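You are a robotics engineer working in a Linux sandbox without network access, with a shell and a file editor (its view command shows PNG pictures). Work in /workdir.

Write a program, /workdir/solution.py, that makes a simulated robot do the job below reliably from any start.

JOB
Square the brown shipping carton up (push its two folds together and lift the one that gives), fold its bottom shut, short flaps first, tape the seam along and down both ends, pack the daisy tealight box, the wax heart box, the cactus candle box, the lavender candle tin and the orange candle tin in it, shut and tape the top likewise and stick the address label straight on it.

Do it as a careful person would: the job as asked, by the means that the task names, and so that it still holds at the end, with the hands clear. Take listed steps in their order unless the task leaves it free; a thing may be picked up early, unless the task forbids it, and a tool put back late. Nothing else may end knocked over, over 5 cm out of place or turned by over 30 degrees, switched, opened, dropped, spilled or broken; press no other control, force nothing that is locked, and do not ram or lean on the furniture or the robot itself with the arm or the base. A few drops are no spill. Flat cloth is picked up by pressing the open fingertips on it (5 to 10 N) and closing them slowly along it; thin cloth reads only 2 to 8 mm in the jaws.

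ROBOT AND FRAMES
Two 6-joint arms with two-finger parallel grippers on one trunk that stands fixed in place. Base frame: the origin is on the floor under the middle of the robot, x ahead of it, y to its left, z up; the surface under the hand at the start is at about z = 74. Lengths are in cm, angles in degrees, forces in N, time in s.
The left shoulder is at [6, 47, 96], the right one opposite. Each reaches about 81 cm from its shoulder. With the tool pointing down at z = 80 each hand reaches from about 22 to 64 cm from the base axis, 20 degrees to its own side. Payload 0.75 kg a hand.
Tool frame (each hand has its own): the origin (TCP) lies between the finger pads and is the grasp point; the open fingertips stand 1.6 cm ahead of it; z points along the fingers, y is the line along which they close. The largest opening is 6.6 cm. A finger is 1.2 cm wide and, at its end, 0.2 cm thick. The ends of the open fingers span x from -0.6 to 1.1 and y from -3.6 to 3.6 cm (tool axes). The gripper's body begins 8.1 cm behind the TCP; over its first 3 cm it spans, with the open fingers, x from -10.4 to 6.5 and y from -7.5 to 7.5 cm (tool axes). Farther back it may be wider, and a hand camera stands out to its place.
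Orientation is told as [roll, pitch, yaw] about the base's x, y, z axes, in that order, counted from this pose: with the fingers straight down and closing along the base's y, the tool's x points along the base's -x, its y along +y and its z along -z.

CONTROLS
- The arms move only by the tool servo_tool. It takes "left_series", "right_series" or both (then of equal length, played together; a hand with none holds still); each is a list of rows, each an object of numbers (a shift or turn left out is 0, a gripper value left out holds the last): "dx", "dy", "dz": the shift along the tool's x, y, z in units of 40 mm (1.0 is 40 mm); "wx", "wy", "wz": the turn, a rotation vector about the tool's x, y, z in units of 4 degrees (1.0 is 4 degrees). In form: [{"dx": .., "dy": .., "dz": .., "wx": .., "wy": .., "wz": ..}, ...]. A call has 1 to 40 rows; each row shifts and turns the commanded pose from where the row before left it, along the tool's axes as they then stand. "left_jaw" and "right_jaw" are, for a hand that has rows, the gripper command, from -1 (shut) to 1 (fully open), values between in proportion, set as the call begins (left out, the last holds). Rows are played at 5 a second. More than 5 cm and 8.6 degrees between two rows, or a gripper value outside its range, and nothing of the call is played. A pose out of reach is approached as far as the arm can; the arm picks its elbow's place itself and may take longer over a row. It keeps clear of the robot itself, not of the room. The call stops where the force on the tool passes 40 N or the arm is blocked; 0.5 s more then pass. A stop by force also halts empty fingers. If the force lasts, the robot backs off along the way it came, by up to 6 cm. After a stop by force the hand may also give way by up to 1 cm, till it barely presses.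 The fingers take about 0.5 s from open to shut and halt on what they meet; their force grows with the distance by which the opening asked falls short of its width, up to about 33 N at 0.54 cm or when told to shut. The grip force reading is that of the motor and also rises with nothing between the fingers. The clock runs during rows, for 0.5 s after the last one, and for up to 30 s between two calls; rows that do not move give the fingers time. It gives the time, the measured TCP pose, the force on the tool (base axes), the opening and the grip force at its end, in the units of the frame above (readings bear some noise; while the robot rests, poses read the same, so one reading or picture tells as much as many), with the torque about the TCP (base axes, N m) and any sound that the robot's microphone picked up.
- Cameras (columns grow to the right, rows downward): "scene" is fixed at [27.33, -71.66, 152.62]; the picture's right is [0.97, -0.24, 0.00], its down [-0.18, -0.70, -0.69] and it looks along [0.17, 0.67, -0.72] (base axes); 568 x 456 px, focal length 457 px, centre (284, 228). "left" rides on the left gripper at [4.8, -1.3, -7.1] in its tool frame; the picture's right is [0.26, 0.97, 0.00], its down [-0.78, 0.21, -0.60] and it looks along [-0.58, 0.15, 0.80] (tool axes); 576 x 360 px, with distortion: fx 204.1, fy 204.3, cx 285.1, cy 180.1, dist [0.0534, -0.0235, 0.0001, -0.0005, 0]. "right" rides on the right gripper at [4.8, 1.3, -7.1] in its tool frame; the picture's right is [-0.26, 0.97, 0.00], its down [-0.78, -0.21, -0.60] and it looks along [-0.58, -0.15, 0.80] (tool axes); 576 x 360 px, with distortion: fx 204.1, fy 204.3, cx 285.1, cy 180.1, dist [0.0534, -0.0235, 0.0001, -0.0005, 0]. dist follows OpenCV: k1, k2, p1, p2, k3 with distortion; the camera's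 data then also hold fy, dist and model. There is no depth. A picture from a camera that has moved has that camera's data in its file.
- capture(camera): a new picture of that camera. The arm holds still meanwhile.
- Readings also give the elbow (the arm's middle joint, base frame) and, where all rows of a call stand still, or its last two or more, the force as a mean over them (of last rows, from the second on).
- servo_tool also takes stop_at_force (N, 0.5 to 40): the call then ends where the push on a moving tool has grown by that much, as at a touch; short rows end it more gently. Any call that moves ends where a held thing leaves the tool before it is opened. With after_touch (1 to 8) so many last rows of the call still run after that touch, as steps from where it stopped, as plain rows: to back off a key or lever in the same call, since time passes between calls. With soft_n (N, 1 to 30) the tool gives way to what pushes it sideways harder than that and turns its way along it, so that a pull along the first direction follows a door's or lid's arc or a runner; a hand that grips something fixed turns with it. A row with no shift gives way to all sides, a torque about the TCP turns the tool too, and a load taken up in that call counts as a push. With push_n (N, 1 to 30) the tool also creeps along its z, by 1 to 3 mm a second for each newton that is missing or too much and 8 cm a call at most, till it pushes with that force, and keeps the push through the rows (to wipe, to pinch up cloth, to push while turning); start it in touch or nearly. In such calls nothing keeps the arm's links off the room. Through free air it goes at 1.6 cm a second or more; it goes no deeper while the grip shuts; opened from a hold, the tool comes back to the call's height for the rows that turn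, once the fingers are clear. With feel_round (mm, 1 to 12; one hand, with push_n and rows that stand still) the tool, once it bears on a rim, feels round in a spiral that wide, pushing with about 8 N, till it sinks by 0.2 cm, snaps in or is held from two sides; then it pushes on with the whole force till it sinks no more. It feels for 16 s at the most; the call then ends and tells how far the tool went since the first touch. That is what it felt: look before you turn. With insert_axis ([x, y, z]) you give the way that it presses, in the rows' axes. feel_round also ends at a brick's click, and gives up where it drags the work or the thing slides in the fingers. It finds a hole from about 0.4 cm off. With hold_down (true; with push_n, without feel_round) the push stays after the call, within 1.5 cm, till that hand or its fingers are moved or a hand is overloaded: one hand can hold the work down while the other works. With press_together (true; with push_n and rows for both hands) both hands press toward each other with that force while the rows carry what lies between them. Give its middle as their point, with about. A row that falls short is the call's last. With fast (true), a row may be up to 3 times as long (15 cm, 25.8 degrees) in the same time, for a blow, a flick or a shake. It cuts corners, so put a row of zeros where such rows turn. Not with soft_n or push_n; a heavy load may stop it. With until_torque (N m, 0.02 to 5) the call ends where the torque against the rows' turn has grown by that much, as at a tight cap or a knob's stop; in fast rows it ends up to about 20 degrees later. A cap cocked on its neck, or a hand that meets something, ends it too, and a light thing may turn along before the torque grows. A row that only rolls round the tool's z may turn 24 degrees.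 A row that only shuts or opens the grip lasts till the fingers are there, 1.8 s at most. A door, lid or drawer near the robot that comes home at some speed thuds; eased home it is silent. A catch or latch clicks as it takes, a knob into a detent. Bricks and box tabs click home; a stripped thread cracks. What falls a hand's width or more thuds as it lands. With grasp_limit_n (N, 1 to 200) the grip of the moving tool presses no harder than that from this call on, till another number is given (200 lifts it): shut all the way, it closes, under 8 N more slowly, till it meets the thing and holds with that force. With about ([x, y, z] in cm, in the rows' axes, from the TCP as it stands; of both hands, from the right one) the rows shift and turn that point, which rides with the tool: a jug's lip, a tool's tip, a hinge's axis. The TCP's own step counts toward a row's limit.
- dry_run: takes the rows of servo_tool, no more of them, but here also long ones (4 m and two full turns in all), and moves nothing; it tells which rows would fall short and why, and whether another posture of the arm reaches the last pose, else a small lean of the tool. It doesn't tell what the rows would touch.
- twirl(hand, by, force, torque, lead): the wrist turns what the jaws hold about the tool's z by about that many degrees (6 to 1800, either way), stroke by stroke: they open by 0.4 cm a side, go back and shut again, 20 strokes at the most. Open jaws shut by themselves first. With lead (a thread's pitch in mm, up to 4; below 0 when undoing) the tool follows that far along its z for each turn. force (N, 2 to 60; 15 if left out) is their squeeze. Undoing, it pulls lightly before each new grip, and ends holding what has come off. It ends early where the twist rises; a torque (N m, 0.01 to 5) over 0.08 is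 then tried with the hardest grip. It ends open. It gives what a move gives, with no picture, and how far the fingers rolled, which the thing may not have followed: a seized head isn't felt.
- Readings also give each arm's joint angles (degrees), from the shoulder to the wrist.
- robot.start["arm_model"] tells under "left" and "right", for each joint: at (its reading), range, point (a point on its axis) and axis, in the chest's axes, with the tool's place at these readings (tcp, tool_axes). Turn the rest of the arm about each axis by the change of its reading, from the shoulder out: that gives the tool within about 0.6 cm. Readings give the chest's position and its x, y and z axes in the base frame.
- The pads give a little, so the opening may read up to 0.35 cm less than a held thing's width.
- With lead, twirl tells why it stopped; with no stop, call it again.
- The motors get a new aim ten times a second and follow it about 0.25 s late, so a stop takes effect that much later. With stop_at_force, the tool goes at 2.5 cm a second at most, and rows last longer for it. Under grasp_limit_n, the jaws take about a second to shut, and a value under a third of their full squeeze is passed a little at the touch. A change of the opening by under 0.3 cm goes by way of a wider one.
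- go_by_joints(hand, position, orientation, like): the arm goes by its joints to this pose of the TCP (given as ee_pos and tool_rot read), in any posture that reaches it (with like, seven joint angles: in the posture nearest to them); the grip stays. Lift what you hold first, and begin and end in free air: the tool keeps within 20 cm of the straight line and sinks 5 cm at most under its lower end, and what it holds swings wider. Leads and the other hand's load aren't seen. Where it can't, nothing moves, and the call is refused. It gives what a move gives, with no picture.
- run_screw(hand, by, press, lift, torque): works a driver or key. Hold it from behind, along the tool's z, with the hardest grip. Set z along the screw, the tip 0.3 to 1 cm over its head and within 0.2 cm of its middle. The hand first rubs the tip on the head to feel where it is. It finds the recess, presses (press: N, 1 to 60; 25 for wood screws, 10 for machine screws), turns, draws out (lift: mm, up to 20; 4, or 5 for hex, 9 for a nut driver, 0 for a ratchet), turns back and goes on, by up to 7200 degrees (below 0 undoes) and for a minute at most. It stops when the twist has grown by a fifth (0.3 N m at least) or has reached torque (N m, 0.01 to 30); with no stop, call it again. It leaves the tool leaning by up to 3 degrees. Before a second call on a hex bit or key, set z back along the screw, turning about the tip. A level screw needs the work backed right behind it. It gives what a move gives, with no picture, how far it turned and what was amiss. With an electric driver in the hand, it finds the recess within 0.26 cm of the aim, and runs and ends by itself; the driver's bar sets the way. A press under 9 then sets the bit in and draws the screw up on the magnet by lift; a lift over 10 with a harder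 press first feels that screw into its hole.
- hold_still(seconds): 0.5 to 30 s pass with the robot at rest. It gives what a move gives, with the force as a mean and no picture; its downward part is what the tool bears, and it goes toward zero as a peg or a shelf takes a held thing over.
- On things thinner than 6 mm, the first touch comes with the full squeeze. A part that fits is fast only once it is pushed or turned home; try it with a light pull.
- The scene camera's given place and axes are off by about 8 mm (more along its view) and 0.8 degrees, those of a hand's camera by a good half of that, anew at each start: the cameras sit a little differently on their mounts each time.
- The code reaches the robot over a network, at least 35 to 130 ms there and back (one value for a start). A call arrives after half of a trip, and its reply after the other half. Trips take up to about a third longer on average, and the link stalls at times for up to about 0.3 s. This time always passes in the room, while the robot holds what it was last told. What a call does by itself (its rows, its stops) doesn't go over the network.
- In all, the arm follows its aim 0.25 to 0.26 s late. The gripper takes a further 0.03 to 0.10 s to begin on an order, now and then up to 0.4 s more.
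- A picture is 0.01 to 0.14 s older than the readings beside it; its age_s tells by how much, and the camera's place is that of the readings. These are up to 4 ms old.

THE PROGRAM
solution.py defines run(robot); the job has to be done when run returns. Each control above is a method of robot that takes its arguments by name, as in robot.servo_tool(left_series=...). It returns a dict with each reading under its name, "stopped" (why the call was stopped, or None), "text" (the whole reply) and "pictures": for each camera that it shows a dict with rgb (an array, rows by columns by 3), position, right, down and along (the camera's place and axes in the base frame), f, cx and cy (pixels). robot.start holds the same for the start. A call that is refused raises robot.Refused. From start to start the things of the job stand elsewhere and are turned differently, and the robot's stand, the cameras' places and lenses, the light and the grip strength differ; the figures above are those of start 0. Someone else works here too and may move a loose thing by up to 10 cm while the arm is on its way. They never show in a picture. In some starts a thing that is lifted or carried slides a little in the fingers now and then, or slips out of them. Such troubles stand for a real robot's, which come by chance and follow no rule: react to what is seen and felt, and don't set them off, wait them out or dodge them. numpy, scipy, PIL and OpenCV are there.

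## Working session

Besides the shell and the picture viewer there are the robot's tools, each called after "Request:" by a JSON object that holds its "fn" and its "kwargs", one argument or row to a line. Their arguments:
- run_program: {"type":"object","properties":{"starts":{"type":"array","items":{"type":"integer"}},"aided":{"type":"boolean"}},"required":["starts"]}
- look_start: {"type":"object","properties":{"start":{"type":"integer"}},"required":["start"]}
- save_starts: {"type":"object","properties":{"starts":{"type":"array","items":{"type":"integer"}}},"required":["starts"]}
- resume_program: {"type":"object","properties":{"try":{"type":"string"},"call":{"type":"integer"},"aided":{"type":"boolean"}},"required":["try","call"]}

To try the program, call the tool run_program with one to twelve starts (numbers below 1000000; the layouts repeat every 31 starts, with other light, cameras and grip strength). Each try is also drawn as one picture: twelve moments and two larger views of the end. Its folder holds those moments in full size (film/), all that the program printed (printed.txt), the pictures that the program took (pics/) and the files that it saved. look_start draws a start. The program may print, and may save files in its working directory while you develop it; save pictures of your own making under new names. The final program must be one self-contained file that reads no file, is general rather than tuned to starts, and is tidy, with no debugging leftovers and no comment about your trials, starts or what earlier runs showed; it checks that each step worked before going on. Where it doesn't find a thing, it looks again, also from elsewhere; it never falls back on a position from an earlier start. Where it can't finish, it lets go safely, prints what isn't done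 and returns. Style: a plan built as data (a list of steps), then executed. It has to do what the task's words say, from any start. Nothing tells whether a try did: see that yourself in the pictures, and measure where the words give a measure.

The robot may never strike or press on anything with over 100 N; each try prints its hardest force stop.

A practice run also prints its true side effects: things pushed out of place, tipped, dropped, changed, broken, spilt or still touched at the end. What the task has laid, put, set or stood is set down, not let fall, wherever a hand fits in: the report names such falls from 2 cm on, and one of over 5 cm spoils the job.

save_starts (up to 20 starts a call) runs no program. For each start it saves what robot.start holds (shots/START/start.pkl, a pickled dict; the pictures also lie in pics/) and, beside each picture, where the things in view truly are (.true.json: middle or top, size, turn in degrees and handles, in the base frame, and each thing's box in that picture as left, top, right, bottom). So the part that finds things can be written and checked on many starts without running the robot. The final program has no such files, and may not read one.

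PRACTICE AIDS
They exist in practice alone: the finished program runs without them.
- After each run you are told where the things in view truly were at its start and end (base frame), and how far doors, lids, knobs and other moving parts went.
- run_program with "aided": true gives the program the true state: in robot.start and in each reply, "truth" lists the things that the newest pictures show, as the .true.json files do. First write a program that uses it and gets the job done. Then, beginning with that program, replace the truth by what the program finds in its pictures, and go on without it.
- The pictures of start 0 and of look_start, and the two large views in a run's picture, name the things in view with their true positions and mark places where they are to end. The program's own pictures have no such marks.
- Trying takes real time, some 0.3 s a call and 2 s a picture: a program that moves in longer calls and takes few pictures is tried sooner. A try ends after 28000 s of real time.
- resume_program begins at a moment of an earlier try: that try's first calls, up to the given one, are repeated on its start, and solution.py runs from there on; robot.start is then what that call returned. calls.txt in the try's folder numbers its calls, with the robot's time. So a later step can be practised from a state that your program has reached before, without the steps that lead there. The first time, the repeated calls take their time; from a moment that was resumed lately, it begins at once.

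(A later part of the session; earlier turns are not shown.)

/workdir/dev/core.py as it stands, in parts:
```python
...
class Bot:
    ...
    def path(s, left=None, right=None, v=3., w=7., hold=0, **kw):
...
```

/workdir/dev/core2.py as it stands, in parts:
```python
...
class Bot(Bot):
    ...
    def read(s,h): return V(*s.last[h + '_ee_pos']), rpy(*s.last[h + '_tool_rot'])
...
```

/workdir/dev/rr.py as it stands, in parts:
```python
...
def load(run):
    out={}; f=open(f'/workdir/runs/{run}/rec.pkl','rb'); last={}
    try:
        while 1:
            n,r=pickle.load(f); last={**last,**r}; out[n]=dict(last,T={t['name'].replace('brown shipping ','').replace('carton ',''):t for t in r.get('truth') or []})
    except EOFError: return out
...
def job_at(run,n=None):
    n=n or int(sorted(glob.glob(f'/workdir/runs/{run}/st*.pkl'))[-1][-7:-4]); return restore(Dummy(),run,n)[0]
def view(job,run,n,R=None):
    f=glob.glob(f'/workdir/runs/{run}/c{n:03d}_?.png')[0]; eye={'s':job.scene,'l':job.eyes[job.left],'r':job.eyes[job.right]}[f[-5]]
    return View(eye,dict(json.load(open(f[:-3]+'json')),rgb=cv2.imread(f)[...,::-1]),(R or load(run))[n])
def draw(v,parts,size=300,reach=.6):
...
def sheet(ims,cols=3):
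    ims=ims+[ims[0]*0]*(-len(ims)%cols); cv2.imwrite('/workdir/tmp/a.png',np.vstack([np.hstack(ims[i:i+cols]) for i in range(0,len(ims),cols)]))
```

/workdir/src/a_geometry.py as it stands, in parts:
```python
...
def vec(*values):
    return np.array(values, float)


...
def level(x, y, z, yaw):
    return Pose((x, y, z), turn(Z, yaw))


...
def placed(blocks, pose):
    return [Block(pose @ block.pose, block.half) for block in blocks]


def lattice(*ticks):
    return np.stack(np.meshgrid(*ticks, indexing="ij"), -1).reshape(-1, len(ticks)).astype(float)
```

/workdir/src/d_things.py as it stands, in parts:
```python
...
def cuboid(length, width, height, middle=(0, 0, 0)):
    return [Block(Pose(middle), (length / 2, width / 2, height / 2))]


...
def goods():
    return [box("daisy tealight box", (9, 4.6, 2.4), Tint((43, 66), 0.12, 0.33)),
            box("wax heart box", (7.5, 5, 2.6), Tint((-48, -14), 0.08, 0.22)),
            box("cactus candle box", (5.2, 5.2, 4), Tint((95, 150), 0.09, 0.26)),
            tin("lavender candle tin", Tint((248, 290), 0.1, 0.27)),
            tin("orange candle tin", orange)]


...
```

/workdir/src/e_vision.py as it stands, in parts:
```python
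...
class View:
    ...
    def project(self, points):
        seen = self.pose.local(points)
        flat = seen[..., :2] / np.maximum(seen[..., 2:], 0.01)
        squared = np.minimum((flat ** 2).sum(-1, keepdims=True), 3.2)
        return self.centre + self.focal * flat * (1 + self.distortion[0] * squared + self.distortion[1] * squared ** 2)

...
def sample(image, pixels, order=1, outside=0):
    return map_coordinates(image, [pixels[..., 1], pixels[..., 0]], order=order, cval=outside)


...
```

```bash
cd /workdir && cat src/g_carton.py
```

```text
# ---------------------------------------------------------------------------------------------------------------------
# Handling the carton
# ---------------------------------------------------------------------------------------------------------------------

WORKING_PLACE, PACKING_PLACE = (-17, 131), (-21, 105)  # y and yaw
OVERFOLD = 131


class Squaring:
    """How the hands open the lying carton.

    A flat carton only buckles open if the fold that stays down is stopped at its very bottom. So the shut left hand
    stands on the table a little way off that fold, and the open right hand pushes the carton up to it by the other.
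    """

    def __init__(self, job, carton, clutter):
        self.left, self.right, self.carton = job.left, job.right, carton
        corner = carton.pose(HALF_WIDTH * sin(carton.skew) - HALF_LENGTH + 1, 0, 0)
        self.ground = level(*corner[:2], TABLE, carton.pose.yaw)
        self.along, self.first = self.ground.R[:, 0], 90 - carton.skew
        self.keys, self.attitudes, self.ease = (min(self.first, 89), 90, 110, OVERFOLD), {}, AMPLE
        slanted = [axes_along(-sin(lean) * self.along - cos(lean) * Z, side * self.along) @ turn(Y, aside)
                   for lean in range(36, 46, 3) for side in SIDES for aside in (0, -8, 8)]
        upright = astride(self.ground.R[:, 1], Z, (0,))
        for arm, options, opening in ((job.left, np.array(slanted), SHUT), (job.right, upright, WIDE)):
            stages = [Stage(self.place(arm, folds[arm], options), options, clutter + shape.blocks())
                      for shape, folds in map(self.opened, self.keys)]
            self.attitudes[arm], ease = choose_attitudes(arm, stages, opening)
            self.ease = min(self.ease, ease + 0.9 * (arm is job.left))
        for poses in (self.hands(self.first, -2), self.hands(OVERFOLD, 1.6)):
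            self.ease = min(self.ease, *(arm.comfort_at(pose) for arm, pose in poses.items()))
        clutter = [block for block in clutter if block is not TABLE_TOP]
        left, right = (arm.obstacle(arm.solve(pose.p, pose.R)[0], opening)
                       for (arm, pose), opening in zip(self.hands(self.first, -2).items(), (SHUT, WIDE)))
        self.ease = min(self.ease, gap_to(clutter, left.centres, left.radii), gap_to(clutter, right.centres, right.radii - 1),
                        gap_to(clutter, marks_on(self.opened(90)[0].blocks()), 1))
        middle = level(*carton.pose.p, carton.pose.yaw)
        self.room = [Block(middle, (22.3, 14.3, 9)), Block(middle @ Pose((21, 0, 0)), (6, 3.5, 9)), left]

    def opened(self, angle):
        """The carton opened to an angle, and the places at its folds where the hands bear on it."""
        base = self.ground @ Pose(R=turn(Y, -max(angle - 90, 0)))
        middle = vec(HALF_LENGTH - HALF_WIDTH * cos(angle), 0, CARD + HALF_WIDTH * sin(angle))
        folds = {self.left: base(2 * HALF_LENGTH, 0, 0),
                 self.right: base(2 * HALF_WIDTH * vec(-cos(angle), 0, sin(angle))) - 0.5 * Z}
        return self.carton.at(base @ Pose(middle, turn(X, -90)), skew=90 - angle), folds

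    def place(self, arm, fold, axes):
        return np.where(Z, touching(fold, Z, axes), touching(fold, -arm.sign * self.along, axes))

    def hands(self, angle, squeeze, lift=0.0, slack=0.0):
        """The tools' poses: the right one squeezing toward the left one, and that one standing off by some slack."""
        folds = self.opened(angle)[1]
        folds[self.right] += squeeze * unit(folds[self.left] - folds[self.right])
        folds[self.left] += slack * self.along
        axes = {arm: attitude_at(angle, self.keys, self.attitudes[arm]) for arm in folds}
        return {arm: Pose(self.place(arm, folds[arm] + lift * Z, axes[arm]), axes[arm]) for arm in folds}

    def pressing(self, angle, force, squeeze=0.0):
        """The left hand bears on the table; its arm is braced only where it is soft, at its waist."""
        poses = self.hands(angle, squeeze)
        sideways = unit(np.cross(Z, poses[self.left].p - self.left.shoulder))
        return {self.left: Press(poses[self.left], -force * (self.along @ sideways) * sideways - 6 * Z),
                self.right: Press(poses[self.right], force * self.along)}

    def buckle(self, body):
        """Push the folds of the flat carton together and lift the right one; tells whether the carton has opened."""
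        first = self.first
        body.together(self.hands(first, -2, 0.3), self.pressing(first, 0, -2), speed=3.5)
        if body.lag(self.left)[2] > 0.6:
            raise Trouble("the left hand does not get down to the table")
        body.together(*(self.pressing(angle, 13) for angle in (first, first + 10)), speed=2, dwell=2.4)
        body.together(*(self.pressing(angle, 9) for angle in (first + 18, 28, 36)), speed=2)
        log('   popped', *(body.lag(a).round(1) for a in body.arms))
        return -1.5 < (body.lag(self.left) - body.lag(self.right)) @ self.along < 1.2


def best_squaring(job):
    """The squaring at the nearest place where both hands can work the flat carton's folds, with few goods in the way."""
    carton, best = job.carton, (np.inf, None)
    fixed = job.obstacles(carton, TABLE_TOP, *job.goods)
    moves = lattice((3, 0, -3, -6, -9), (-6, -3, 0, 3, 6, 9, 12), (-16, -8, 0, 8, 16, 24))
    efforts = np.linalg.norm(moves * (1, 1, 0.3), axis=1) / 10 + 0.6 * moves.any(1)
    for move, effort in zip(moves[efforts.argsort()], np.sort(efforts)):
        shifted = carton.at(nudged(carton.pose, move))
        effort += max(job.edge + 10 - shifted.pose.p[0], 0)
        if effort < best[0] and not (move.any() and gap_to(fixed, marks_on(shifted.blocks()), 1) < 0):
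            work = Squaring(job, shifted, fixed + [TABLE_TOP])
            effort += 4 * max(0.55 - work.ease, 0)
            effort += 0.7 * sum(gap_to(work.room, marks_on(good.blocks()), 0) < 0 for good in job.goods)
            best = min(best, (effort, work), key=lambda option: option[0])
    log('   squaring place', round(best[0], 1), round(best[1].ease, 1), (best[1].carton.pose.p - carton.pose.p)[:2], round(best[1].carton.pose.yaw - carton.pose.yaw))
    return best[1]


def slide_flat_carton(job):
    """If the flat carton lies awkwardly, draw it over the table with the fingertips of both hands."""
    body = job.body
    for _ in range(3):
        job.survey_carton()
        if not job.carton.flat:
            return
        way = [level(*carton.pose.p[:2], TABLE + 1, carton.pose.yaw) for carton in (job.carton, best_squaring(job).carton)]
        if np.allclose(way[0](X), way[1](X)):
            return
        paths = {}
        for arm, along in ((job.left, 16), (job.right, -7)):
            options = ATTITUDES[ATTITUDES[:, 2, 2] < -0.4]
            slant = options[:, 2, 2] + 4 * options[:, 2, 0] ** 2
            spots = [pose(along, 0, 0) for pose in way]
            stages = [Stage(touching(spot, Z, options), options, job.obstacles(), slant) for spot in spots]
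            (first, last), e = choose_attitudes(arm, stages, SHUT)
            log('   slide', round(e, 1))
            body.travel(arm, touch(spots[0] + 3 * Z, Z, first).pose, job.obstacles(), SHUT)
            drawn = touch(spots[1], Z, last, 7)
            paths[arm] = [touch(spots[0], Z, first), touch(spots[0], Z, first, 7),
                          Press(drawn.pose, drawn.force + 3 * unit(spots[1] - spots[0] + 1e-6)), drawn.pose,
                          drawn.pose.shifted(4 * Z)]
        job.confirm_carton()
        body.stroke(paths, speed=3)
        job.carton = job.carton.at(way[1] @ way[0].inverse() @ job.carton.pose)
        dbg(job, 'slid')
    job.survey_carton()


def square_up(job):
    """Push the two folds together and lift the right one; then fold on past square, so that the creases take a set."""
    if job.carton.standing or abs(job.carton.skew) < 15:
        return
    body, work = job.body, Squaring(job, job.carton, job.obstacles(job.carton))
    first, hands = work.first, work.hands
    log('   ease', round(work.ease, 2))
    for arm, opening in ((job.left, 0), (job.right, WIDE)):
        body.travel(arm, hands(first, -2, 5)[arm], job.obstacles(), opening)
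    job.confirm_carton()
    if job.carton.flat:
        job.carton = work.opened(36)[0]
        if not any(work.buckle(body) for _ in range(3)):
            raise Trouble("the carton has stayed flat")
        first = 40
    else:
        body.together(hands(first, -2, 0.3), work.pressing(first, 0, -2), speed=3.5)
    body.together(*(hands(angle, 1.6) for angle in np.linspace(first, OVERFOLD, 22)), dwell=8)
    dbg(job, 'over')
    body.together(*(hands(angle, 1) for angle in np.linspace(OVERFOLD, 90, 10)), hands(84, -1, 0.5, 1), hands(84, -2, 5, 2))
    job.carton = work.opened(84)[0]
    job.survey_carton()
    if abs(job.carton.skew) > 22:
        raise Trouble("the carton has not stayed open")


def place_for(job, y, yaw):
    """A pose for the carton within reach of both hands, far enough from the table's edge."""
    farther = max(job.edge - 31, 0)
    return level(40 + farther, y, TABLE, yaw - 0.7 * farther)


def way_of(carton, goal, roll, hold, clutter):
    """The carton, squared, at the key moments of being lifted, rolled about its x, carried and set down at a goal."""
    start = replace(carton, skew=0.0).resting()
    swing = wrap(goal.yaw - start.pose.yaw)
    end = start.at(Pose(goal.p, turn(Z, swing) @ start.pose.R @ turn(X, roll))).resting()
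    aloft = []
    for share in np.linspace(0, 1, 3 + abs(roll) // 18):
        advance = min(share * (1 + abs(roll) // 180), 1)
        spot = start.pose(hold) + advance * (end.pose(hold) - start.pose(hold))
        axes = turn(Z, swing * advance) @ start.pose.R @ turn(X, roll * share)
        for gap in (2.5, 4.5, 6.5, 9) if roll else (0.3,):
            key = start.at(Pose(spot - axes @ hold, axes)).resting(gap)
            if gap_to(clutter, marks_on(key.blocks()), 0) > 1:
                break
        aloft.append(key)
    heights = vec(*(key.pose(hold)[2] for key in aloft))
    arch = np.minimum(np.maximum.accumulate(heights), np.maximum.accumulate(heights[::-1])[::-1])
    return [carton, *(key.at(key.pose.shifted(rise * Z)) for key, rise in zip(aloft, arch - heights)), end]


class WallHold:
    """How a hand bears on its end wall while the carton is carried. Fingers that lean far over would slip."""

    def __init__(self, arm, way, hold, clutter, opening, options):
        self.arm, self.hold, self.opening = arm, hold, opening
        keys = (way[0], *way, way[-1])
        self.poses = [key.pose for key in keys]
        self.standoff, stages = 1.8 + 3 * abs(sin(way[0].skew)), []
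        for index, key in enumerate(keys):
            point, normal = self.spot(index)
            attitudes = options(key.pose.R)
            lean = np.degrees(np.arccos(np.minimum(-attitudes[..., 2] @ normal, 1)))
            stages.append(Stage(touching(point, normal, attitudes), attitudes, clutter + replace(key, skew=0.0).blocks(),
                                (np.maximum(lean - 20, 0) / 10) ** 2))
        self.attitudes, ease = choose_attitudes(arm, stages, opening)
        squareness = min(arm.sign * axes[:, 2] @ pose.R[:, 0] for axes, pose in zip(self.attitudes, self.poses))
        self.merit = min(ease, 1.1) + 5 * squareness
        self.e = round(float(ease), 1), round(float(np.degrees(np.arccos(squareness))))

    def spot(self, index):
        """Where the fingertips are at a moment of the way, and the wall's normal. They begin and end clear of it."""
        pose, gap = self.poses[index], self.standoff * (index in (0, len(self.poses) - 1))
        return pose(self.hold - self.arm.sign * (END + gap) * X), -self.arm.sign * pose.R[:, 0]

    def waypoint(self, index, force=0.0):
        return touch(*self.spot(index), self.attitudes[index], force)


def carry(job, goal, rolls=(0,), hold=vec(0, 0, 1.5), force=7.0):
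    """Carry the carton between the hands to a goal, rolling it on the way by the handiest of the given angles.

    The open right hand steers one end wall with both fingertips; the shut left one is the pivot at the other.
    """
    body, left, right, clutter = job.body, job.left, job.right, job.obstacles(job.carton)
    options = []
    for way in (way_of(job.carton, goal, roll, hold, clutter) for roll in rolls):
        for line in turn(X, (0, -20, 20, 180, 160, 200))[..., 1]:
            leaning = turn(line, np.arange(-40, 41, 5)) @ axes_along(X, line)
            options.append((way, WallHold(right, way, hold, clutter, WIDE, lambda axes: axes @ leaning)))
    way, steering = max(options, key=lambda option: option[1].merit)
    pivot = WallHold(left, way, hold, clutter, SHUT, lambda axes: ATTITUDES[ATTITUDES[..., 2] @ axes[:, 0] < -cos(42)])
    log('   carry', goal.p[:2], [o[1].e for o in options], steering.e, pivot.e)

    def hands(index, push=0.0):
        return {grip.arm: grip.waypoint(index, push) for grip in (steering, pivot)}

    def spread():
        return (body.lag(left) - body.lag(right)) @ unit(left.pose.p - right.pose.p)

    for grip in (steering, pivot):
        body.travel(grip.arm, grip.waypoint(0).pose, job.obstacles(), grip.opening)
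    job.confirm_carton()
    body.together(hands(1), hands(1, force), speed=2.5)
    dbg(job, 'held')
    holding = spread()
    for part in np.array_split(np.arange(2, len(way) + 1), len(way) // 4):
        body.together(*(hands(index, force) for index in part), speed=7)
        log('   spread', round(spread() - holding, 2)) if abs(spread() - holding) > 0.4 else None
        if spread() < holding - 0.9:
            raise Trouble("the carton has slipped from between the hands")
    job.carton = way[-1]
    dbg(job, 'down')
    body.together(hands(len(way)), hands(len(way) + 1), speed=2.5)


def bring_to(job, place):
    """See that the carton stands square at its place, and push it there if it does not."""
    goal = place_for(job, *place)
    for attempt in range(4):
        job.survey_carton()
        if not job.carton.standing:
            raise Trouble("the carton has fallen on its side")
        if (np.linalg.norm((job.carton.pose.p - goal.p)[:2]) < 1.3 and abs(job.carton.pose.yaw - goal.yaw) < 3
                and abs(job.carton.skew) < 7 + 4 * attempt):
            return
        carry(job, goal, force=7.0 if job.goods[0] in job.wanted else 10.0)
    raise Trouble("the carton does not stay in its place")


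def stand_bottom_up(job):
    if not job.carton.standing:
        carry(job, place_for(job, *WORKING_PLACE), (90,), vec(0, 0, 0))
    bring_to(job, WORKING_PLACE)


def see_which_way_up(job):
    """With its bottom shut, the carton has much the same outline on any side; the tape's ends tell how it lies."""
    for swerve in (0, 40, 40):
        views = job.survey_carton(swerve, outward=1.2)
        shapes = [fit_carton(views, job.carton.rolled(angle), 0)[1] for angle in (0, 90, 180, 270)]
        shown = [max(taped(views, shape.pose, *line).mean() for line in TAPE_ENDS) for shape in shapes]
        log('   way up', shown)
        if np.diff(sorted(shown))[-1] >= 0.5:
            job.carton = shapes[np.argmax(shown)]
            return
    raise Trouble("the ends of the bottom's tape are not to be seen")


def turn_upright(job):
    for _ in range(5):
        if job.carton.lower == CLOSED:
            return bring_to(job, WORKING_PLACE)
        see_which_way_up(job)
        pose = job.carton.pose
        if roll := 90 * round(atan2(pose.R[2, 1], -pose.R[2, 2]) / 90):
            carry(job, place_for(job, *PACKING_PLACE), (roll,) if roll % 180 else (-180, 180), vec(0, 0, -1.5), 9.0)
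        else:
            job.carton = Carton(pose @ Pose(R=turn(X, 180)), 0.0, STRAIGHT, CLOSED)
    raise Trouble("the carton does not turn with the hands")


class FlapPair:
    """Two opposite flaps, pushed by both hands at once so that the light carton stays where it is."""

    def __init__(self, job, hands, course, along=0.0, standoff=2.2, in_halves=False):
        """hands: for each arm, (flap, opening). course: the flaps' angles with the distances from the crease."""
        self.job, self.hands, self.along = job, hands, along
        self.angles, self.radii = np.array(course, float).T
        self.way = np.sign(self.angles[-1] - self.angles[0])
        self.keys = np.linspace(self.angles[0], self.angles[-1], 6)
        self.moments = [(self.keys[0], standoff), *((key, 0) for key in self.keys)]
        self.poses, self.ease = {}, []
        for arm in (job.left, job.right) if in_halves else (job.left, job.right, job.left):
            self.poses[arm] = self.plan(arm, None if in_halves else job.body.other(arm))
        log('   flaps', np.round(self.ease, 1), *([round(np.degrees(np.arcsin(p.R[:, 2] @ job.carton.pose.R[:, 0]))) for p in P[::2]] for P in self.poses.values()))

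    def plan(self, arm, other):
        """A hand's poses, first clear of its flap and then on it.

        Until the other hand's are known, it keeps to its own half. Hands that lean opposite ways would spin the carton.
        """
        job, (flap, opening) = self.job, self.hands[arm]
        wall = job.carton.wall(flap).R
        options = ATTITUDES if opening == SHUT else astride(wall[:, 1], Z, range(-90, 91, 5))
        stages = []
        for index, (angle, gap) in enumerate(self.moments):
            point, normal = self.spot(flap, angle, gap)
            cost = 40 * np.maximum(options[..., 2] @ normal + sin(24 if self.way > 0 else 8), 0)
            rival = Block(Pose(job.carton.pose(self.along, 0, 30), wall), (0, 22, 22))
            if other in self.poses:
                theirs = self.poses[other][index]
                rival = other.obstacle(other.solve(theirs.p, theirs.R)[0], self.hands[other][1])
                cost += 4 * (self.way < 0) * ((options[..., 2] - theirs.R[:, 2]) @ wall[:, 1]) ** 2
            obstacles = [rival, *job.obstacles(job.carton), *self.carton_at(angle).blocks()]
            stages.append(Stage(touching(point, normal, options), options, obstacles, cost))
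        attitudes, ease = choose_attitudes(arm, stages, opening)
        self.ease.append(ease)
        return [touch(*self.spot(flap, *moment), axes).pose for moment, axes in zip(self.moments, attitudes)]

    def carton_at(self, angle):
        moved = [flap for flap, _ in self.hands.values()]
        carton = self.job.carton
        return replace(carton, upper=tuple(angle if i in moved else carton.upper[i] for i in range(4)))

    def spot(self, flap, angle, gap=0.0):
        """Where a hand pushes on a flap, and the normal there. A flap that hangs outward is raised by its edge."""
        frame = self.carton_at(angle).flap(flap)
        if self.way > 0 > angle:
            frame = frame @ Pose((0, 0, FLAP), turn(Y, angle)) @ Pose((0, 0, -FLAP))
        radius = np.interp(self.way * angle, self.way * self.angles, self.radii)
        point = frame(self.way * (CARD / 2 + gap), 0, radius) + self.along * self.job.carton.pose.R[:, 0]
        return point, self.way * frame.R[:, 0]

    def waypoint(self, arm, angle, force=0.0):
        axes = attitude_at(self.way * angle, self.way * self.keys, [pose.R for pose in self.poses[arm][1:]])
        return touch(*self.spot(self.hands[arm][0], angle), axes, force)

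    def reached(self, arm):
        """The angle to which a hand has pushed its flap."""
        hinge = self.carton_at(0).flap(self.hands[arm][0])
        x, _, z = hinge.local(self.job.body.tool(arm)(lattice((-0.35, 0.85), (0,), (FINGERTIP,)))).T
        return self.way * (self.way * atan2(-x, z) + atan2(CARD / 2, np.hypot(x, z))).max()

    def approach(self):
        for arm, (_, opening) in self.hands.items():
            self.job.body.travel(arm, self.poses[arm][0], self.job.obstacles(), opening)
        self.job.confirm_carton()

    def push(self, angles, force=0.0, **options):
        paths = {arm: [self.waypoint(arm, angle, force) for angle in angles] for arm in self.hands}
        self.job.body.stroke(paths, **options)


def fold_short_flaps(job, deepest):
    """Fold the short flaps well into the carton, so that they stay about level when they are let go."""
    body = job.body
    pair = FlapPair(job, {job.left: (0, WIDE), job.right: (1, WIDE)}, [(0, 7), (45, 6.5), (90, 5.5), (deepest, 3.8)])
    pair.approach()
    pair.push(np.linspace(0, deepest, 20))
    for force in (3, 6, 9):
        if short := [arm for arm in body.arms if pair.reached(arm) < deepest - 2]:
            body.stroke({arm: [pair.waypoint(arm, deepest, force)] for arm in short})
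    body.wait(7)
    reached = [pair.reached(arm) for arm in body.arms]
    dbg(job, f'short over {np.round(reached)}')
    pair.push(np.linspace(deepest, 65, 7))
    body.together({arm: arm.pose @ Pose((0, 0, -7)) for arm in body.arms})
    job.carton = replace(pair.carton_at(SET * deepest), skew=0.0)
    if min(reached) < 130:
        raise Trouble("a short flap has not gone far enough down")


def fold_long_flaps(job):
    """Fold the long flaps shut, and leave the left hand holding both down with a finger on either side of the seam."""
    bring_to(job, WORKING_PLACE)
    body, left, right, pose = job.body, job.left, job.right, job.carton.pose
    first = min(*job.carton.upper[2:], -3)
    course = [(first, 6.5), (5, 7.3), (40, 7.3), (90, 6.3)]
    pair = FlapPair(job, {left: (3, SHUT), right: (2, WIDE)}, course, along=4, in_halves=True)
    pair.approach()
    pair.push(np.linspace(first, 45, 12), force=3)
    for force in (6, 10, None):  # the flaps may have to ride up over the corners of the short ones
        angle = np.mean([pair.reached(arm) for arm in body.arms])
        dbg(job, f'long before {force}: {angle:.0f}', False)
        if angle > 33:
            break
        if force is None:
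            raise Trouble("the long flaps jam on the short ones")
        pair.push([angle + 10], force, dwell=1.6)
    pair.push(np.linspace(50, 88, 7), force=2)
    pair.push([90], force=4)
    dbg(job, 'long shut')
    job.carton = replace(job.carton, upper=CLOSED)
    if max(body.lag(arm)[2] for arm in body.arms) > 1.2:
        raise Trouble("the long flaps do not lie flat")
    options = np.concatenate([astride(pose.R @ turn(Z, slant)[:, 1], Z, range(-60, 61, 5)) for slant in (-40, -30, -20)])
    spot = pose(7.5, 0, TOP)
    ease, q = body.ease(left, touching(spot + 1.5 * Z, Z, options), options, job.obstacles(), WIDE)
    axes = options[(np.minimum(ease, 1) - np.abs(q - left.q).max(1) / 150).argmax()]
    log('   straddle', ease.max().round(1), angle_between(axes, left.pose.R).round())
    body.move(left, touch(pose(7, -2.5, TOP + 0.8), Z, axes), touch(pose(7.5, -1.4, TOP + 0.8), Z, axes), speed=3.5)
    body.set_jaws(left, WIDE)
    body.move(left, touch(spot + 0.6 * Z, Z, axes), touch(spot, Z, axes, 10), speed=2)
    body.move(right, right.pose @ Pose((0, 0, -7)))
    body.anchor(right)
    dbg(job, 'straddled')


def open_wide(job):
    """Bend the long top flaps outward, to make room for the hand."""
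    course = [(angle, 6.2) for angle in (0, -30, -60, -90)]
    pair = FlapPair(job, {job.left: (3, SHUT), job.right: (2, SHUT)}, course, along=3, standoff=1.4)
    pair.approach()
    pair.push(np.linspace(0, -90, 10), dwell=4)
    dbg(job, 'splayed')
    job.body.together({arm: arm.pose.shifted(9 * Z - 2 * arm.pose.R[:, 2]) for arm in job.body.arms})
    job.carton = pair.carton_at(-52)
    bring_to(job, PACKING_PLACE)
    if max(job.carton.upper[2:]) > -35:
        raise Trouble("the long flaps have sprung back up")
```

```bash
cd /workdir && cat src/b_arm.py src/c_motion.py; cat dev/sp; awk '/== mark 427/,/#542/' runs/092_start109/log.txt | cut -c1-200
```

```text
# ---------------------------------------------------------------------------------------------------------------------
# The arms: kinematics, hull, softness
# ---------------------------------------------------------------------------------------------------------------------

UPPER_ARM, FOREARM, HAND, ELBOW_KINK = 30.59, 30.0, 20.0, 11.3
REACH = 59.8
JOINT_LOW, JOINT_HIGH = vec(-80, -60, 20, -168, -100, -168), vec(120, 69, 172, 168, 122, 168)
STIFFNESS = vec(2.0, 2.7, 4.5, 1.3, 1.0, 0.3)  # N m per degree
FINGERTIP, WIDE, SHUT = 1.6, 6.6, 0.3
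POINTING_DOWN = np.diag([-1.0, 1.0, -1.0])


def fingertip_at(point, axes, x=0.25, y=0.0):
    """The tool pose that puts a place on the line of the fingertips at a point."""
    return Pose(point - axes @ vec(x, y, FINGERTIP), axes)


class Arm:
    """One arm. Joint angles and poses are true ones: readings plus the errors that calibration has found."""

    def __init__(self, name):
        self.name = name
        self.sign = 1 if name == "right" else -1
        self.zero_error = np.zeros(6)
        self.base_error = np.zeros(3)
        self.q = np.zeros(6)          # where the joints are meant to be
        self.give = np.zeros(6)       # how far beyond that they are commanded, in order to press
        self.rubbing = np.zeros(6)    # which way each joint's friction is loaded, from -1 to 1
        self.command = Pose()         # the pose that the robot was last told, in its own reckoning
        self.opening = WIDE
        self.load = np.zeros((0, 4))  # balls (x, y, z, radius) that cover the held thing, in the tool frame

    @property
    def shoulder(self):
        return vec(6, -47 * self.sign, 96) + self.base_error

    def links(self, q):
        """Elbow, wrist and tool axes for joint angles, or for a stack of them."""
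        waist = turn(Z, self.sign * q[..., 0])
        elbow = self.shoulder + UPPER_ARM * (waist @ turn(Y, q[..., 1] + ELBOW_KINK))[..., 2]
        forearm = waist @ turn(Y, q[..., 1] + q[..., 2])
        tool = forearm @ turn(Z, self.sign * q[..., 3]) @ turn(Y, q[..., 4]) @ turn(Z, self.sign * q[..., 5])
        return elbow, elbow + FOREARM * forearm[..., 2], tool

    def pose_at(self, q):
        _, wrist, tool = self.links(q)
        return Pose(wrist + HAND * tool[:, 2], tool)

    @property
    def pose(self):
        return self.pose_at(self.q)

    def solve(self, p, R):
        """Joint angles, with the wrist bent downward, and the shoulder-to-wrist distance for stacks of tool poses."""
        wrist = p - HAND * R[..., 2] - self.shoulder
        stretch = np.linalg.norm(wrist, axis=-1)
        heading = atan2(wrist[..., 1], wrist[..., 0])
        bend = np.degrees(np.arccos(np.clip(
            (stretch ** 2 - UPPER_ARM ** 2 - FOREARM ** 2) / (2 * UPPER_ARM * FOREARM), -1, 1)))
        lean = (atan2(np.hypot(wrist[..., 0], wrist[..., 1]), wrist[..., 2])
                - atan2(FOREARM * sin(bend), UPPER_ARM + FOREARM * cos(bend)))
        rest = np.swapaxes(turn(Z, heading) @ turn(Y, lean + bend), -1, -2) @ R
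        return np.stack([self.sign * heading, lean - ELBOW_KINK, bend + ELBOW_KINK,
                         self.sign * atan2(rest[..., 1, 2], rest[..., 0, 2]),
                         np.degrees(np.arccos(np.clip(rest[..., 2, 2], -1, 1))),
                         self.sign * atan2(rest[..., 2, 1], -rest[..., 2, 0])], -1), stretch

    def joints_for(self, pose, like=None):
        """Joint angles for a pose; with like, in that one of the wrist's two postures which is nearer to these."""
        q, stretch = self.solve(pose.p, pose.R)
        if like is not None:
            flipped = vec(*q[:3], wrap(q[3] + 180), -q[4], wrap(q[5] + 180))
            q = min(q, flipped, key=lambda option: np.abs(option - like).sum())
        if stretch > REACH or (q < JOINT_LOW).any() or (q > JOINT_HIGH).any():
            raise Trouble(f"the {self.name} arm does not reach {pose.p.round(1)} (joints {q.round()})")
        return q

    @staticmethod
    def comfort(q, stretch):
        """How far postures are from the arm's limits and from a straight wrist, on the scale of a clearance."""
        wrist_limit = np.where(np.abs(q[..., 5]) > 125, 100, 120)
        return np.min([(REACH - 0.3 - stretch) * 0.7, (68 - q[..., 1]) / 3, (155 - q[..., 2]) / 6,
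                       (150 - np.abs(q[..., 3])) / 8, (q[..., 4] - 10) / 8, (wrist_limit - q[..., 4]) / 5,
                       (165 - np.abs(q[..., 5])) / 8], 0)

    def comfort_at(self, pose):
        return self.comfort(*self.solve(pose.p, pose.R))

    def give_for(self, q, force, moment):
        """How far beyond q the joints must be commanded for the tool to exert a force and a moment."""
        _, wrist, tool = self.links(q + np.r_[np.zeros((1, 6)), np.eye(6) * 0.01])
        places = (wrist + HAND * tool[..., 2]) / 100
        work = (places[1:] - places[0]) @ force + np.radians(to_rotvec(tool[1:] @ tool[0].T)) @ moment
        return work / np.radians(0.01) / STIFFNESS

    def softness(self, q):
        """By how much the joints sag under the arm's weight, and by how much they stick."""
        elbow, wrist, tool = self.links(q)
        outward = turn(Z, self.sign * q[0])[:, 0]
        weight = (0.079 * (elbow - self.shoulder) + 0.113 * (wrist - self.shoulder) + 0.74 * tool[:, 2]) @ outward
        return vec(0, 0.17 * weight, -0.1, 0, 0.15, 0), vec(0.15, 0.68 + 0.11 * abs(weight), 0.6, 0.3, 0.35, 0.3)

    def command_for(self, q):
        """The pose to tell the robot so that the joints come to rest at q."""
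        sag, friction = self.softness(q)
        return self.pose_at(q - self.zero_error - sag + friction * self.rubbing).shifted(-self.base_error)

    def hand_balls(self, opening):
        """Balls (x, y, z, radius) that cover the hand, in the tool frame."""
        finger = [(0.25, 0.2, 0.9, 0.7), (0.2, 0.5, -1.3, 1.0), (0.1, 0.9, -3.5, 1.5), (-1.2, 1.3, -6, 1.5),
                  (1.2, 1.3, -6, 1.5)]
        fingers = [(x, side * (opening / 2 + y), z, radius) for x, y, z, radius in finger for side in SIDES]
        rail = [(x, y, -9.3, 1.7) for x in (-2, 2) for y in (-6, -3, 0, 3, 6)]
        bracket = [(x, y, z, 1.8) for x, z in ((-8, -12.2), (-10.2, -11.3)) for y in (-1.2, 1.2)]
        rest = [(-5, 0, -12.3, 2.4), (4.9, 1.3 * self.sign, -8.4, 1.8), (0, 0, -13, 3.2), (0, 0, -17, 3.4),
                (0, 0, -20, 3.6)]
        return np.array(fingers + rail + bracket + rest)

    def hull(self, q, balls):
        """Centres and radii of balls that cover the hand and the arm, for a stack of joint angles."""
        elbow, wrist, tool = self.links(q)
        hand = wrist[:, None] + (balls[:, :3] + HAND * Z) @ np.swapaxes(tool, 1, 2)
        shares = np.linspace(0, 1, 7)[1:, None]
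        forearm = wrist[:, None] + (elbow - wrist)[:, None] * shares
        return np.concatenate([hand, forearm], 1), np.r_[balls[:, 3], 3, 3, 3, 3.5, 4, 5]

    def obstacle(self, q, opening):
        """The arm with its load, as the other arm has to keep clear of it."""
        centres, radii = self.hull(q[None], np.r_[self.hand_balls(opening), self.load])
        return Balls(centres, radii + 0.8)


# ---------------------------------------------------------------------------------------------------------------------
# Moving
# ---------------------------------------------------------------------------------------------------------------------

ROWS_PER_SECOND, ROWS_PER_CALL = 5, 40
AMPLE = 1.5  # a gap beyond which more room is of no further use
ATTITUDES = np.array([turn(Z, heading) @ turn(Y, lean) @ turn(Z, roll - heading) @ POINTING_DOWN
                      for lean in range(0, 91, 6)
                      for heading in np.linspace(0, 360, max(1, int(40 * sin(lean))), endpoint=False)
                      for roll in range(0, 360, 15)])


@dataclass
class Press:
    """A waypoint at which the tool is to exert a force and a moment."""
    pose: Pose
    force: np.ndarray = field(default_factory=lambda: np.zeros(3))
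    moment: np.ndarray = field(default_factory=lambda: np.zeros(3))


def gap_to(obstacles, centres, radii):
    """The least gap, as far as it matters, between balls and obstacles, for each set of centres."""
    gap = np.full(centres.shape[:-1], 12.0)
    low, high = centres.reshape(-1, 3).min(0), centres.reshape(-1, 3).max(0)
    for block in obstacles:
        extent = np.abs(block.pose.R) @ block.half + 9
        if (block.pose.p + extent > low).all() and (block.pose.p - extent < high).all():
            gap = np.minimum(gap, block.distance(centres))
    return (gap - radii).min(-1)


def touching(point, normal, axes, opening=0.0):
    """The tool's place, or a stack of places, at which the foremost corner of its fingertips meets a surface."""
    proud = 0.6 * np.abs(axes[..., 0] @ normal) + (opening / 2 + 0.2) * np.abs(axes[..., 1] @ normal)
    return point + proud[..., None] * normal - axes @ vec(0.25, 0, FINGERTIP)


def touch(point, normal, axes, force=0.0):
    """The waypoint at which the fingertips push square on a surface."""
    return Press(Pose(touching(point, normal, axes), axes), -force * normal)


def astride(line, normal, leans=range(-75, 76, 5)):
    """The attitudes that put both fingertips on a line in a surface."""
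    return np.array([turn(line, lean) @ axes_along(-normal, side * line) for side in SIDES for lean in leans])


@dataclass
class Stage:
    """A moment of a stroke: the tool poses that would serve, what is in the way, and a cost for each pose."""
    places: np.ndarray
    attitudes: np.ndarray
    obstacles: list
    cost: np.ndarray = 0.0


def choose_attitudes(arm, stages, opening):
    """One attitude for each stage, with room for the hand, easy postures and little turning; and the least ease."""
    balls = arm.hand_balls(opening)
    balls[:, 3] -= np.clip(1.5 + 0.2 * balls[:, 2], 0, 2) + (balls[:, 2] > 0)
    trail = []
    for stage in stages:
        q, stretch = arm.solve(stage.places, stage.attitudes)
        ease = np.minimum(arm.comfort(q, stretch), AMPLE)
        near = np.flatnonzero(ease > ease.max() - 3)
        q, cost = q[near], np.broadcast_to(stage.cost, len(ease))[near]
        ease = np.minimum(ease[near], gap_to(stage.obstacles, *arm.hull(q, balls)))
        cost = cost + (AMPLE - ease) * (1 + AMPLE - ease) + np.abs(q[:, [3, 5]]).sum(1) / 2000
        kept = np.flatnonzero(cost < cost.min() + 6)
        kept = kept[np.argsort(cost[kept])[:1200]]
        q, ease, cost, attitudes, before = q[kept], ease[kept], cost[kept], stage.attitudes[near[kept]], None
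        if trail:
            last_q, _, last_cost, last_attitudes, _ = trail[-1]
            total = (last_cost + 5 * cdist(attitudes.reshape(-1, 9), last_attitudes.reshape(-1, 9), "sqeuclidean")
                     + np.maximum(cdist(q, last_q, "chebyshev") - 50, 0) / 4)
            before, cost = total.argmin(1), cost + total.min(1)
        trail.append((q, ease, cost, attitudes, before))
    index, chosen, least = np.argmin(trail[-1][2]), [], AMPLE
    for _, ease, _, attitudes, before in reversed(trail):
        chosen.insert(0, attitudes[index])
        least = min(least, ease[index])
        index = None if before is None else before[index]
    return chosen, least


def attitude_at(value, keys, attitudes):
    """The attitude at a value between rising keys."""
    mark = np.interp(value, keys, np.arange(len(keys)))
    return Pose(R=attitudes[int(mark)]).toward(Pose(R=attitudes[int(np.ceil(mark))]), mark % 1).R


class Body:
    """Both arms and the link to the robot."""

    def __init__(self, robot):
        self.robot = robot
        self.reading = robot.start
        self.heard = ""
        self.left, self.right = self.arms = Arm("left"), Arm("right")
        for arm in self.arms:
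            arm.q = self.joints(arm)
            droop = arm.q[[1, 2, 4]].sum() - 180
            arm.command = Pose(arm.pose_at(arm.q - droop * vec(0, 0.78, 0.22, 0, 0, 0)).p, POINTING_DOWN)

    def other(self, arm):
        return self.left if arm is self.right else self.right

    def joints(self, arm):
        return np.delete(self.reading[f"{arm.name}_joint angles"], 2) + arm.zero_error

    def tool(self, arm):
        """Where the tool truly is."""
        return arm.pose_at(self.joints(arm))

    def width(self, arm):
        return self.reading[f"{arm.name}_grip_width"]

    def play(self, tracks, jaws=None, **options):
        """Send each arm along its track, a list of (joint angles, give) with one entry a row."""
        commands = {}
        for arm, track in tracks.items():
            commands[arm] = [arm.command]
            for q, give in track:
                arm.rubbing = np.clip(arm.rubbing + (q - arm.q) / 0.25, -1, 1)
                arm.q, arm.give = q, give
                commands[arm].append(arm.command_for(q + give))
            arm.command = commands[arm][-1]
        steps = {arm: [a.inverse() @ b for a, b in zip(poses, poses[1:])] for arm, poses in commands.items()}
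        rows = {arm: [] for arm in tracks}
        for together in zip(*steps.values()):
            parts = 1 + int(max(max(np.linalg.norm(s.p) / 4.9, angle_between(s.R, np.eye(3)) / 8.4) for s in together))
            for arm, step in zip(steps, together):
                poses = [Pose().toward(step, part / parts) for part in range(parts + 1)]
                for a, b in zip(poses, poses[1:]):
                    row = np.r_[a.local(b.p), to_rotvec(a.R.T @ b.R)] / 4
                    rows[arm].append(dict(zip(("dx", "dy", "dz", "wx", "wy", "wz"), row.tolist())))
        for arm, opening in (jaws or {}).items():
            arm.opening = opening
            options[f"{arm.name}_jaw"] = float(np.clip(2 * opening / WIDE - 1, -1, 1))
        self.heard = ""
        for begin in range(0, max(map(len, rows.values())), ROWS_PER_CALL):
            series = {f"{arm.name}_series": row[begin:begin + ROWS_PER_CALL] for arm, row in rows.items()}
            self.reading = self.robot.servo_tool(**series, **options)
            text = self.reading["text"]
            self.heard += " ".join(line for line in text.split("\n") if line.startswith("heard"))
            if self.reading["stopped"] or "out of reach" in text:
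                missed = max(np.linalg.norm(self.lag(arm)) for arm in tracks)
                for arm in tracks:
                    arm.q, arm.give = self.joints(arm), np.zeros(6)
                    arm.rubbing = np.divide(*arm.softness(arm.q)) * bool(self.reading["stopped"])
                    arm.command = arm.command_for(arm.q)
                if self.reading["stopped"] or missed > 1.5:
                    raise Trouble(f"a move ended early: {self.reading['stopped'] or 'out of reach'}")
                return

    def anchor(self, arm, drift=0.3):
        """Take the arm, which must hang free, to be meant where it is.

        Of the way by which it has missed its aim, a share is put down to drift of the command, the rest to friction.
        """
        q = self.joints(arm)
        arm.rubbing = np.clip(arm.rubbing + (1 - drift) * (arm.q + arm.give - q) / arm.softness(q)[1], -1.4, 1.4)
        arm.q, arm.give = q, np.zeros(6)
        arm.command = arm.command_for(q)

    def stroke(self, paths, speed=5.0, turn_rate=30.0, dwell=0.0, **options):
        """Move tools in step along straight lines through waypoints, each a Pose or a Press, and dwell at the last."""
        tracks = {arm: [(arm.q, arm.give)] for arm in paths}
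        for waypoints in zip(*paths.values()):
            goals = [goal if isinstance(goal, Press) else Press(goal) for goal in waypoints]
            starts = [arm.pose_at(tracks[arm][-1][0]) for arm in paths]
            seconds = max(max(np.linalg.norm(goal.pose.p - start.p) / speed,
                              angle_between(goal.pose.R, start.R) / turn_rate) for goal, start in zip(goals, starts))
            ends = [arm.give_for(arm.joints_for(goal.pose, tracks[arm][-1][0]), goal.force, goal.moment)
                    for arm, goal in zip(paths, goals)]
            seconds = max(seconds, *(np.abs(end - tracks[arm][-1][1]).max() / 3 for arm, end in zip(paths, ends)))
            shares = np.linspace(0, 1, 2 + int(seconds * ROWS_PER_SECOND))[1:]
            for arm, start, goal, end in zip(paths, starts, goals, ends):
                give = tracks[arm][-1][1]
                for share in shares:
                    q = arm.joints_for(start.toward(goal.pose, share), tracks[arm][-1][0])
                    tracks[arm].append((q, give + share * (end - give)))
        rest = round(dwell * ROWS_PER_SECOND)
        self.play({arm: track[1:] + track[-1:] * rest for arm, track in tracks.items()}, **options)

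    def move(self, arm, *waypoints, **options):
        self.stroke({arm: waypoints}, **options)

    def together(self, *moments, **options):
        """Move both tools through moments, each a waypoint for either arm."""
        self.stroke({arm: [moment[arm] for moment in moments] for arm in self.arms}, **options)

    def settle(self, arm, pose, tolerance=0.2, **options):
        """Move to a pose in free air, and make up for what the soft joints leave over."""
        for _ in range(3):
            self.move(arm, pose, **options)
            self.anchor(arm, 0.8)
            if np.linalg.norm(arm.pose.p - pose.p) < tolerance:
                break

    def lag(self, arm):
        """How far the tool is from where it is meant to be."""
        return self.tool(arm).p - arm.pose.p

    def wait(self, seconds):
        self.reading = self.robot.hold_still(seconds=seconds)

    def set_jaws(self, arm, opening, seconds=0.4, **options):
        self.play({arm: [(arm.q, arm.give)] * round(seconds * ROWS_PER_SECOND)}, {arm: opening}, **options)

    def clearance(self, arm, q, obstacles, opening):
        """The least gap around the arm and its load, the other arm included, for a stack of joint angles."""
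        other = self.other(arm)
        return gap_to([*obstacles, other.obstacle(other.q, other.opening)],
                      *arm.hull(q, np.r_[arm.hand_balls(opening), arm.load]))

    def ease(self, arm, places, attitudes, obstacles, opening):
        """For a stack of tool poses, the lesser of comfort and clearance, and the joint angles."""
        q, stretch = arm.solve(places, attitudes)
        ease = arm.comfort(q, stretch)
        usable = ease > 0
        if usable.any():
            ease[usable] = np.minimum(ease[usable], self.clearance(arm, q[usable], obstacles, opening))
        return ease, q

    def route(self, arm, goal, obstacles, opening, room=2.5):
        """Joint angles to pass on the way to goal, found by jiggling two via points until the way is clear."""
        weights = vec(1, 1, 0.8, 0.35, 0.35, 0.25)
        at_start, at_goal = self.clearance(arm, np.array([arm.q, goal]), obstacles, opening)

        def judge(vias):
            nodes = np.array([arm.q, *vias, goal])
            marks = np.r_[0, np.cumsum(np.linalg.norm(np.diff(nodes, axis=0) * weights, axis=1))]
            along = np.linspace(0, marks[-1], int(marks[-1] / 2) + 3)
            q = np.array([np.interp(along, marks, joint) for joint in nodes.T]).T
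            needed = np.minimum(room, np.minimum(at_start + 0.15 * along, at_goal + 0.15 * along[::-1]) - 0.1)
            lack = np.maximum(needed - self.clearance(arm, q, obstacles, opening), 0)
            return marks[-1] + 40 * lack.max() + 3 * lack.sum(), (lack - 0.6 * np.maximum(needed, 0.8)).max(), lack.max()

        chance = np.random.default_rng(0)
        straight = np.array([arm.q + (goal - arm.q) * share for share in (0.25, 0.75)])
        for raised in (0, 15, 30, 45):
            best = straight - raised * vec(0, 1, 0.3, 0, 0, 0)
            verdict = judge(best)
            for attempt in range(400):
                if verdict[2] == 0 and (attempt == 0 or attempt > 100):
                    break
                jiggle = chance.normal(size=(chance.choice([1, 2]), 6)) * chance.choice([2, 5, 12]) / weights ** 0.7
                vias = np.clip(best + jiggle * (chance.random((2, 1)) < 0.75),
                               (-60, -45, 38, -160, 12, -165), (100, 66, 165, 160, 110, 165))
                if (rival := judge(vias)) < verdict:
                    best, verdict = vias, rival
            if verdict[1] <= 0:
                return [*best, goal]
        raise Trouble(f"no clear way for the {arm.name} arm")

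    def travel(self, arm, goal, obstacles, opening=None, speed=18.0):
        """Go through free air to a pose or to joint angles."""
        goal = arm.joints_for(goal) if isinstance(goal, Pose) else goal
        nodes = [arm.q, *self.route(arm, goal, obstacles, arm.opening if opening is None else opening)]
        fine = np.concatenate([np.linspace(a, b, 30) for a, b in zip(nodes, nodes[1:])])
        _, wrist, tool = arm.links(fine)
        seconds = np.max([np.linalg.norm(np.diff(wrist + HAND * tool[..., 2], axis=0), axis=1) / speed,
                          angle_between(tool[1:], tool[:-1]) / 38, np.abs(np.diff(fine, axis=0)).max(1) / 60], 0)
        rows = np.r_[0, np.cumsum(seconds)] * ROWS_PER_SECOND
        pace = np.r_[0.35, 0.7, np.ones(int(rows[-1])), 0.75, 0.5, 0.3, 0.15]
        times = np.cumsum(pace) / pace.sum() * rows[-1]
        track = np.array([np.interp(times, rows, joint) for joint in fine.T]).T
        self.play({arm: [(q, np.zeros(6)) for q in track]}, None if opening is None else {arm: opening})
        self.anchor(arm, 0.2)


#!/bin/bash
# dev/sp run from-call to-call [grep]  : log lines between two call numbers
awk -v a=$2 -v b=$3 '{if(match($0,/^#[0-9]+/))n=substr($0,2,RLENGTH-1)+0; if(match($0,/^== mark [0-9]+/))n=$3+0; if(n>=a&&n<=b)print}' /workdir/runs/$1/log.txt | grep -E "${4:-.}" | sed -E 's/ +/ /g; s/\[ /[/g; s/\. / /g; s/\.\]/]/g; s/ \]/]/g' | cut -c1-${W:-150}
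== mark 427 t=876.2 cpu=53 next 17: pack the orange candle tin
   spot [29.25  7.5  75.9 ] 300 1.5 1.5
   grasp left orange [56. 25.] 1.5 0
   find orange [56.  24.4] 0 [0.06 0.05 0.  ] 0.9 1.0
#436 down orange l 0 in tool [0.8 0.7 1.2] in carton [ 41.3 -25.9  -3.3] yaw -26 tilt 0 w 6.59 lag [-0.1 -0.  -0.4] 
   grasp right orange [29.  8.] 1.5 14
   find orange [29.3  7.5] 0 [0.06 0.06 0.  ] 0.84 0.96
#450 down orange r 14 in tool [-0.2  0.   1.3] in carton [30.9  3.9 -3.3] yaw -56 tilt 0 w 6.58 lag [-0.3 -0.1 -0.5] 
   carton 0 [ 40.3 -21. ] 103 0 [  3.   3. -51. -47.] 0.07 0.75
#463 in 0 orange r 0 in tool [ 0.7 -0.6  0.9] in carton [ 2.4  0.6 -1.9] yaw 79 tilt 6 w 5.0 lag [-0.3 -0.2 -0.2] 
   carton 0 [ 40.3 -20.9] 103 0 [  0.  -0. -53. -48.] 0.05 0.92
   find orange [ 37.7 -10.1] 0 [0.08 0.16 0.  ] 0.32 1.0
   find orange [ 37.7 -10.3] 0 [0.08 0.16 0.  ] 0.53 1.0
   packed at [10.88  0.06 -2.67]
#474 truly orange r 0 in tool [ 4.2  4.8 17. ] in carton [ 2.3  0.4 -2.7] yaw 79 tilt 5 w 6.58 lag [0. 0. 0.] 
   push orange [10.88  0.06] [-9.28  0.64] 0.1
#475 !!TROUBLE no clear way for the right arm pack/push_home/travel/route  d=[ 0.8 -0.4 -0. ] dyaw=-0 tilt 90 lW 88 B:90,?,90,? T:0,0,-48,-52
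   carton 0 [ 40.3 -21. ] 103 0 [ -0.  -1. -53. -47.] 0.05 0.86
   find tape g [ 42.7 -57.9] 14 [0.09 0.08 0.51] 0.88 1.0
   find label  [59.6 11.3] -8 [0.04 0.03 0.46] 0.94 1.0
   find orange [ 37.7 -10.1] 0 [0.07 0.19 0.  ] 0.67 1.0
   push orange [11.15  0.1 ] [-9.55  0.6 ] 0.2
   carton 0 [ 42.4 -20.2] 101 0 [  0.   0. -53. -47.] 0.22 0.13
   carton 15 [ 45.6 -34.9] 104 0 [  1.  -1. -54. -47.] 0.04 0.85
   find orange [ 44.3 -33.4] 0 [0.05 0.09 0.  ] 0.87 1.0
   packed at [ 1.78  0.91 -2.67]
#500 truly orange r 0 in tool [-1.1  7.1 30.3] in carton [ 2.5  0.4 -2.7] yaw 78 tilt 5 w 6.58 lag [-0.  -0.1 -0. ]  d=[ 1.  -0.3 -0. ] dyaw=-1
   state d=[ 1.  -0.3 -0. ] dyaw=-1 tilt 90 lW 88 B:90,?,90,? T:2,0,-48,-52
== mark 500 t=1018.7 cpu=65 next 18: bring the carton back to its working place
   carton 0 [ 45.6 -34.9] 104 0 [  2.  -1. -54. -47.] 0.05 0.92
   carry [ 40. -17.] [(0.5, 40), (0.1, 35), (-0.2, 40), (-0.3, 40), (-0.7, 40), (-0.7, 40)] (0.5, 40) (-1.3, 26)
   carton 0 [ 45.6 -34.9] 103 0 [  0.  -1. -53. -47.] 0.13 0.71
#512 !!TROUBLE the left arm does not reach [ 42.  -21.3  81.2] (joints [  64.   72.   42. -128.    9. -143.]) bring_to/carry/together/stroke/joints_for  d=[ 1.  -0.3 -0. ] dyaw=-1 tilt 90 lW 88 rW 88 
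   carton 0 [ 45.5 -34.9] 104 0 [  2.  -3. -55. -47.] 0.05 0.83
   find tape g [ 42.5 -58. ] 14 [0.11 0.08 0.53] 0.97 1.0
   find label  [59.5 11.2] -8 [0.05 0.03 0.54] 0.86 1.0
   carton 0 [ 45.5 -34.9] 104 0 [  3.  -1. -52. -48.] 0.05 0.94
   carry [ 40. -17.] [(0.5, 40), (0.1, 35), (-0.2, 40), (-0.3, 40), (-0.7, 40), (-0.7, 40)] (0.5, 40) (-1.2, 26)
   carton 0 [ 45.6 -34.9] 103 0 [  0.  -0. -53. -47.] 0.12 0.72
#542 !!TROUBLE the left arm does not reach [ 41.9 -21.2  81.2] (joints [  64.   72.   42. -129.    9. -142.]) bring_to/carry/together/stroke/joints_for  d=[ 1.  -0.4 -0. ] dyaw=-1 tilt 90 lW 88 rW 88 
```

```bash
cd /workdir && python3 - <<'E'
exec(open('/workdir/dev/rr.py').read())
run='092_start109'; R=load(run)
job=job_at(run,427); g=job.goods[4]; g.pose=level(37.7,-10.1,76.55,0)
ns=[int(os.path.basename(f)[1:4]) for f in sorted(glob.glob(f'/workdir/runs/{run}/c4[67]?_?.png'))]; ns=[n for n in ns if 465<n<475][:9]; print(ns)
ims=[]
for n in ns:
    v=view(job,run,n,R); ims.append(draw(v,[(placed(cuboid(14,14,3),level(38.7,-14,76.55,0)),g.parts[0][1])]+[(placed(b,g.pose),p) for b,p in g.parts],size=300))
    for nm,c in (('daisy',(38,-11.5,77)),('tin',(39.6,-19.2,78.4))):
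        P=v.project(vec(*c)+lattice(np.linspace(-1.8,1.8,9),np.linspace(-1.8,1.8,7),(0,)))
        h,s,val=(sample(a,P,0) for a in(v.hue,v.saturation,v.value)); k=s>.3
        if k.any(): print(n,v.eye.name,nm,np.percentile(h[k],(10,50,90)),np.percentile(s[k],(10,50,90)),np.percentile(val[k],(10,50,90)))
sheet(ims,2)
E
```

```text
[469, 470, 471, 473, 474]
469 scene daisy [28.78 29.44 30.51] [0.5  0.63 0.66] [0.54 0.55 0.56]
469 scene tin [30.97 31.67 32.4 ] [0.4  0.42 0.43] [0.51 0.52 0.53]
470 left daisy [27.13 31.07 31.66] [0.42 0.43 0.53] [0.55 0.58 0.64]
470 left tin [30.21 31.14 32.09] [0.41 0.43 0.44] [0.5  0.54 0.55]
471 right daisy [37.41 48.53 50.19] [0.36 0.48 0.54] [0.34 0.6  0.77]
471 right tin [24.48 25.41 26.14] [0.41 0.58 0.67] [0.95 0.98 1.01]
473 scene daisy [28.76 29.34 30.35] [0.5  0.64 0.67] [0.54 0.55 0.56]
473 scene tin [30.94 31.41 32.07] [0.41 0.42 0.43] [0.51 0.52 0.53]
474 right daisy [33.94 44.82 48.64] [0.37 0.56 0.62] [0.42 0.67 0.85]
474 right tin [23.  24.3 25.2] [0.37 0.67 0.71] [0.98 1.1  1.19]
```

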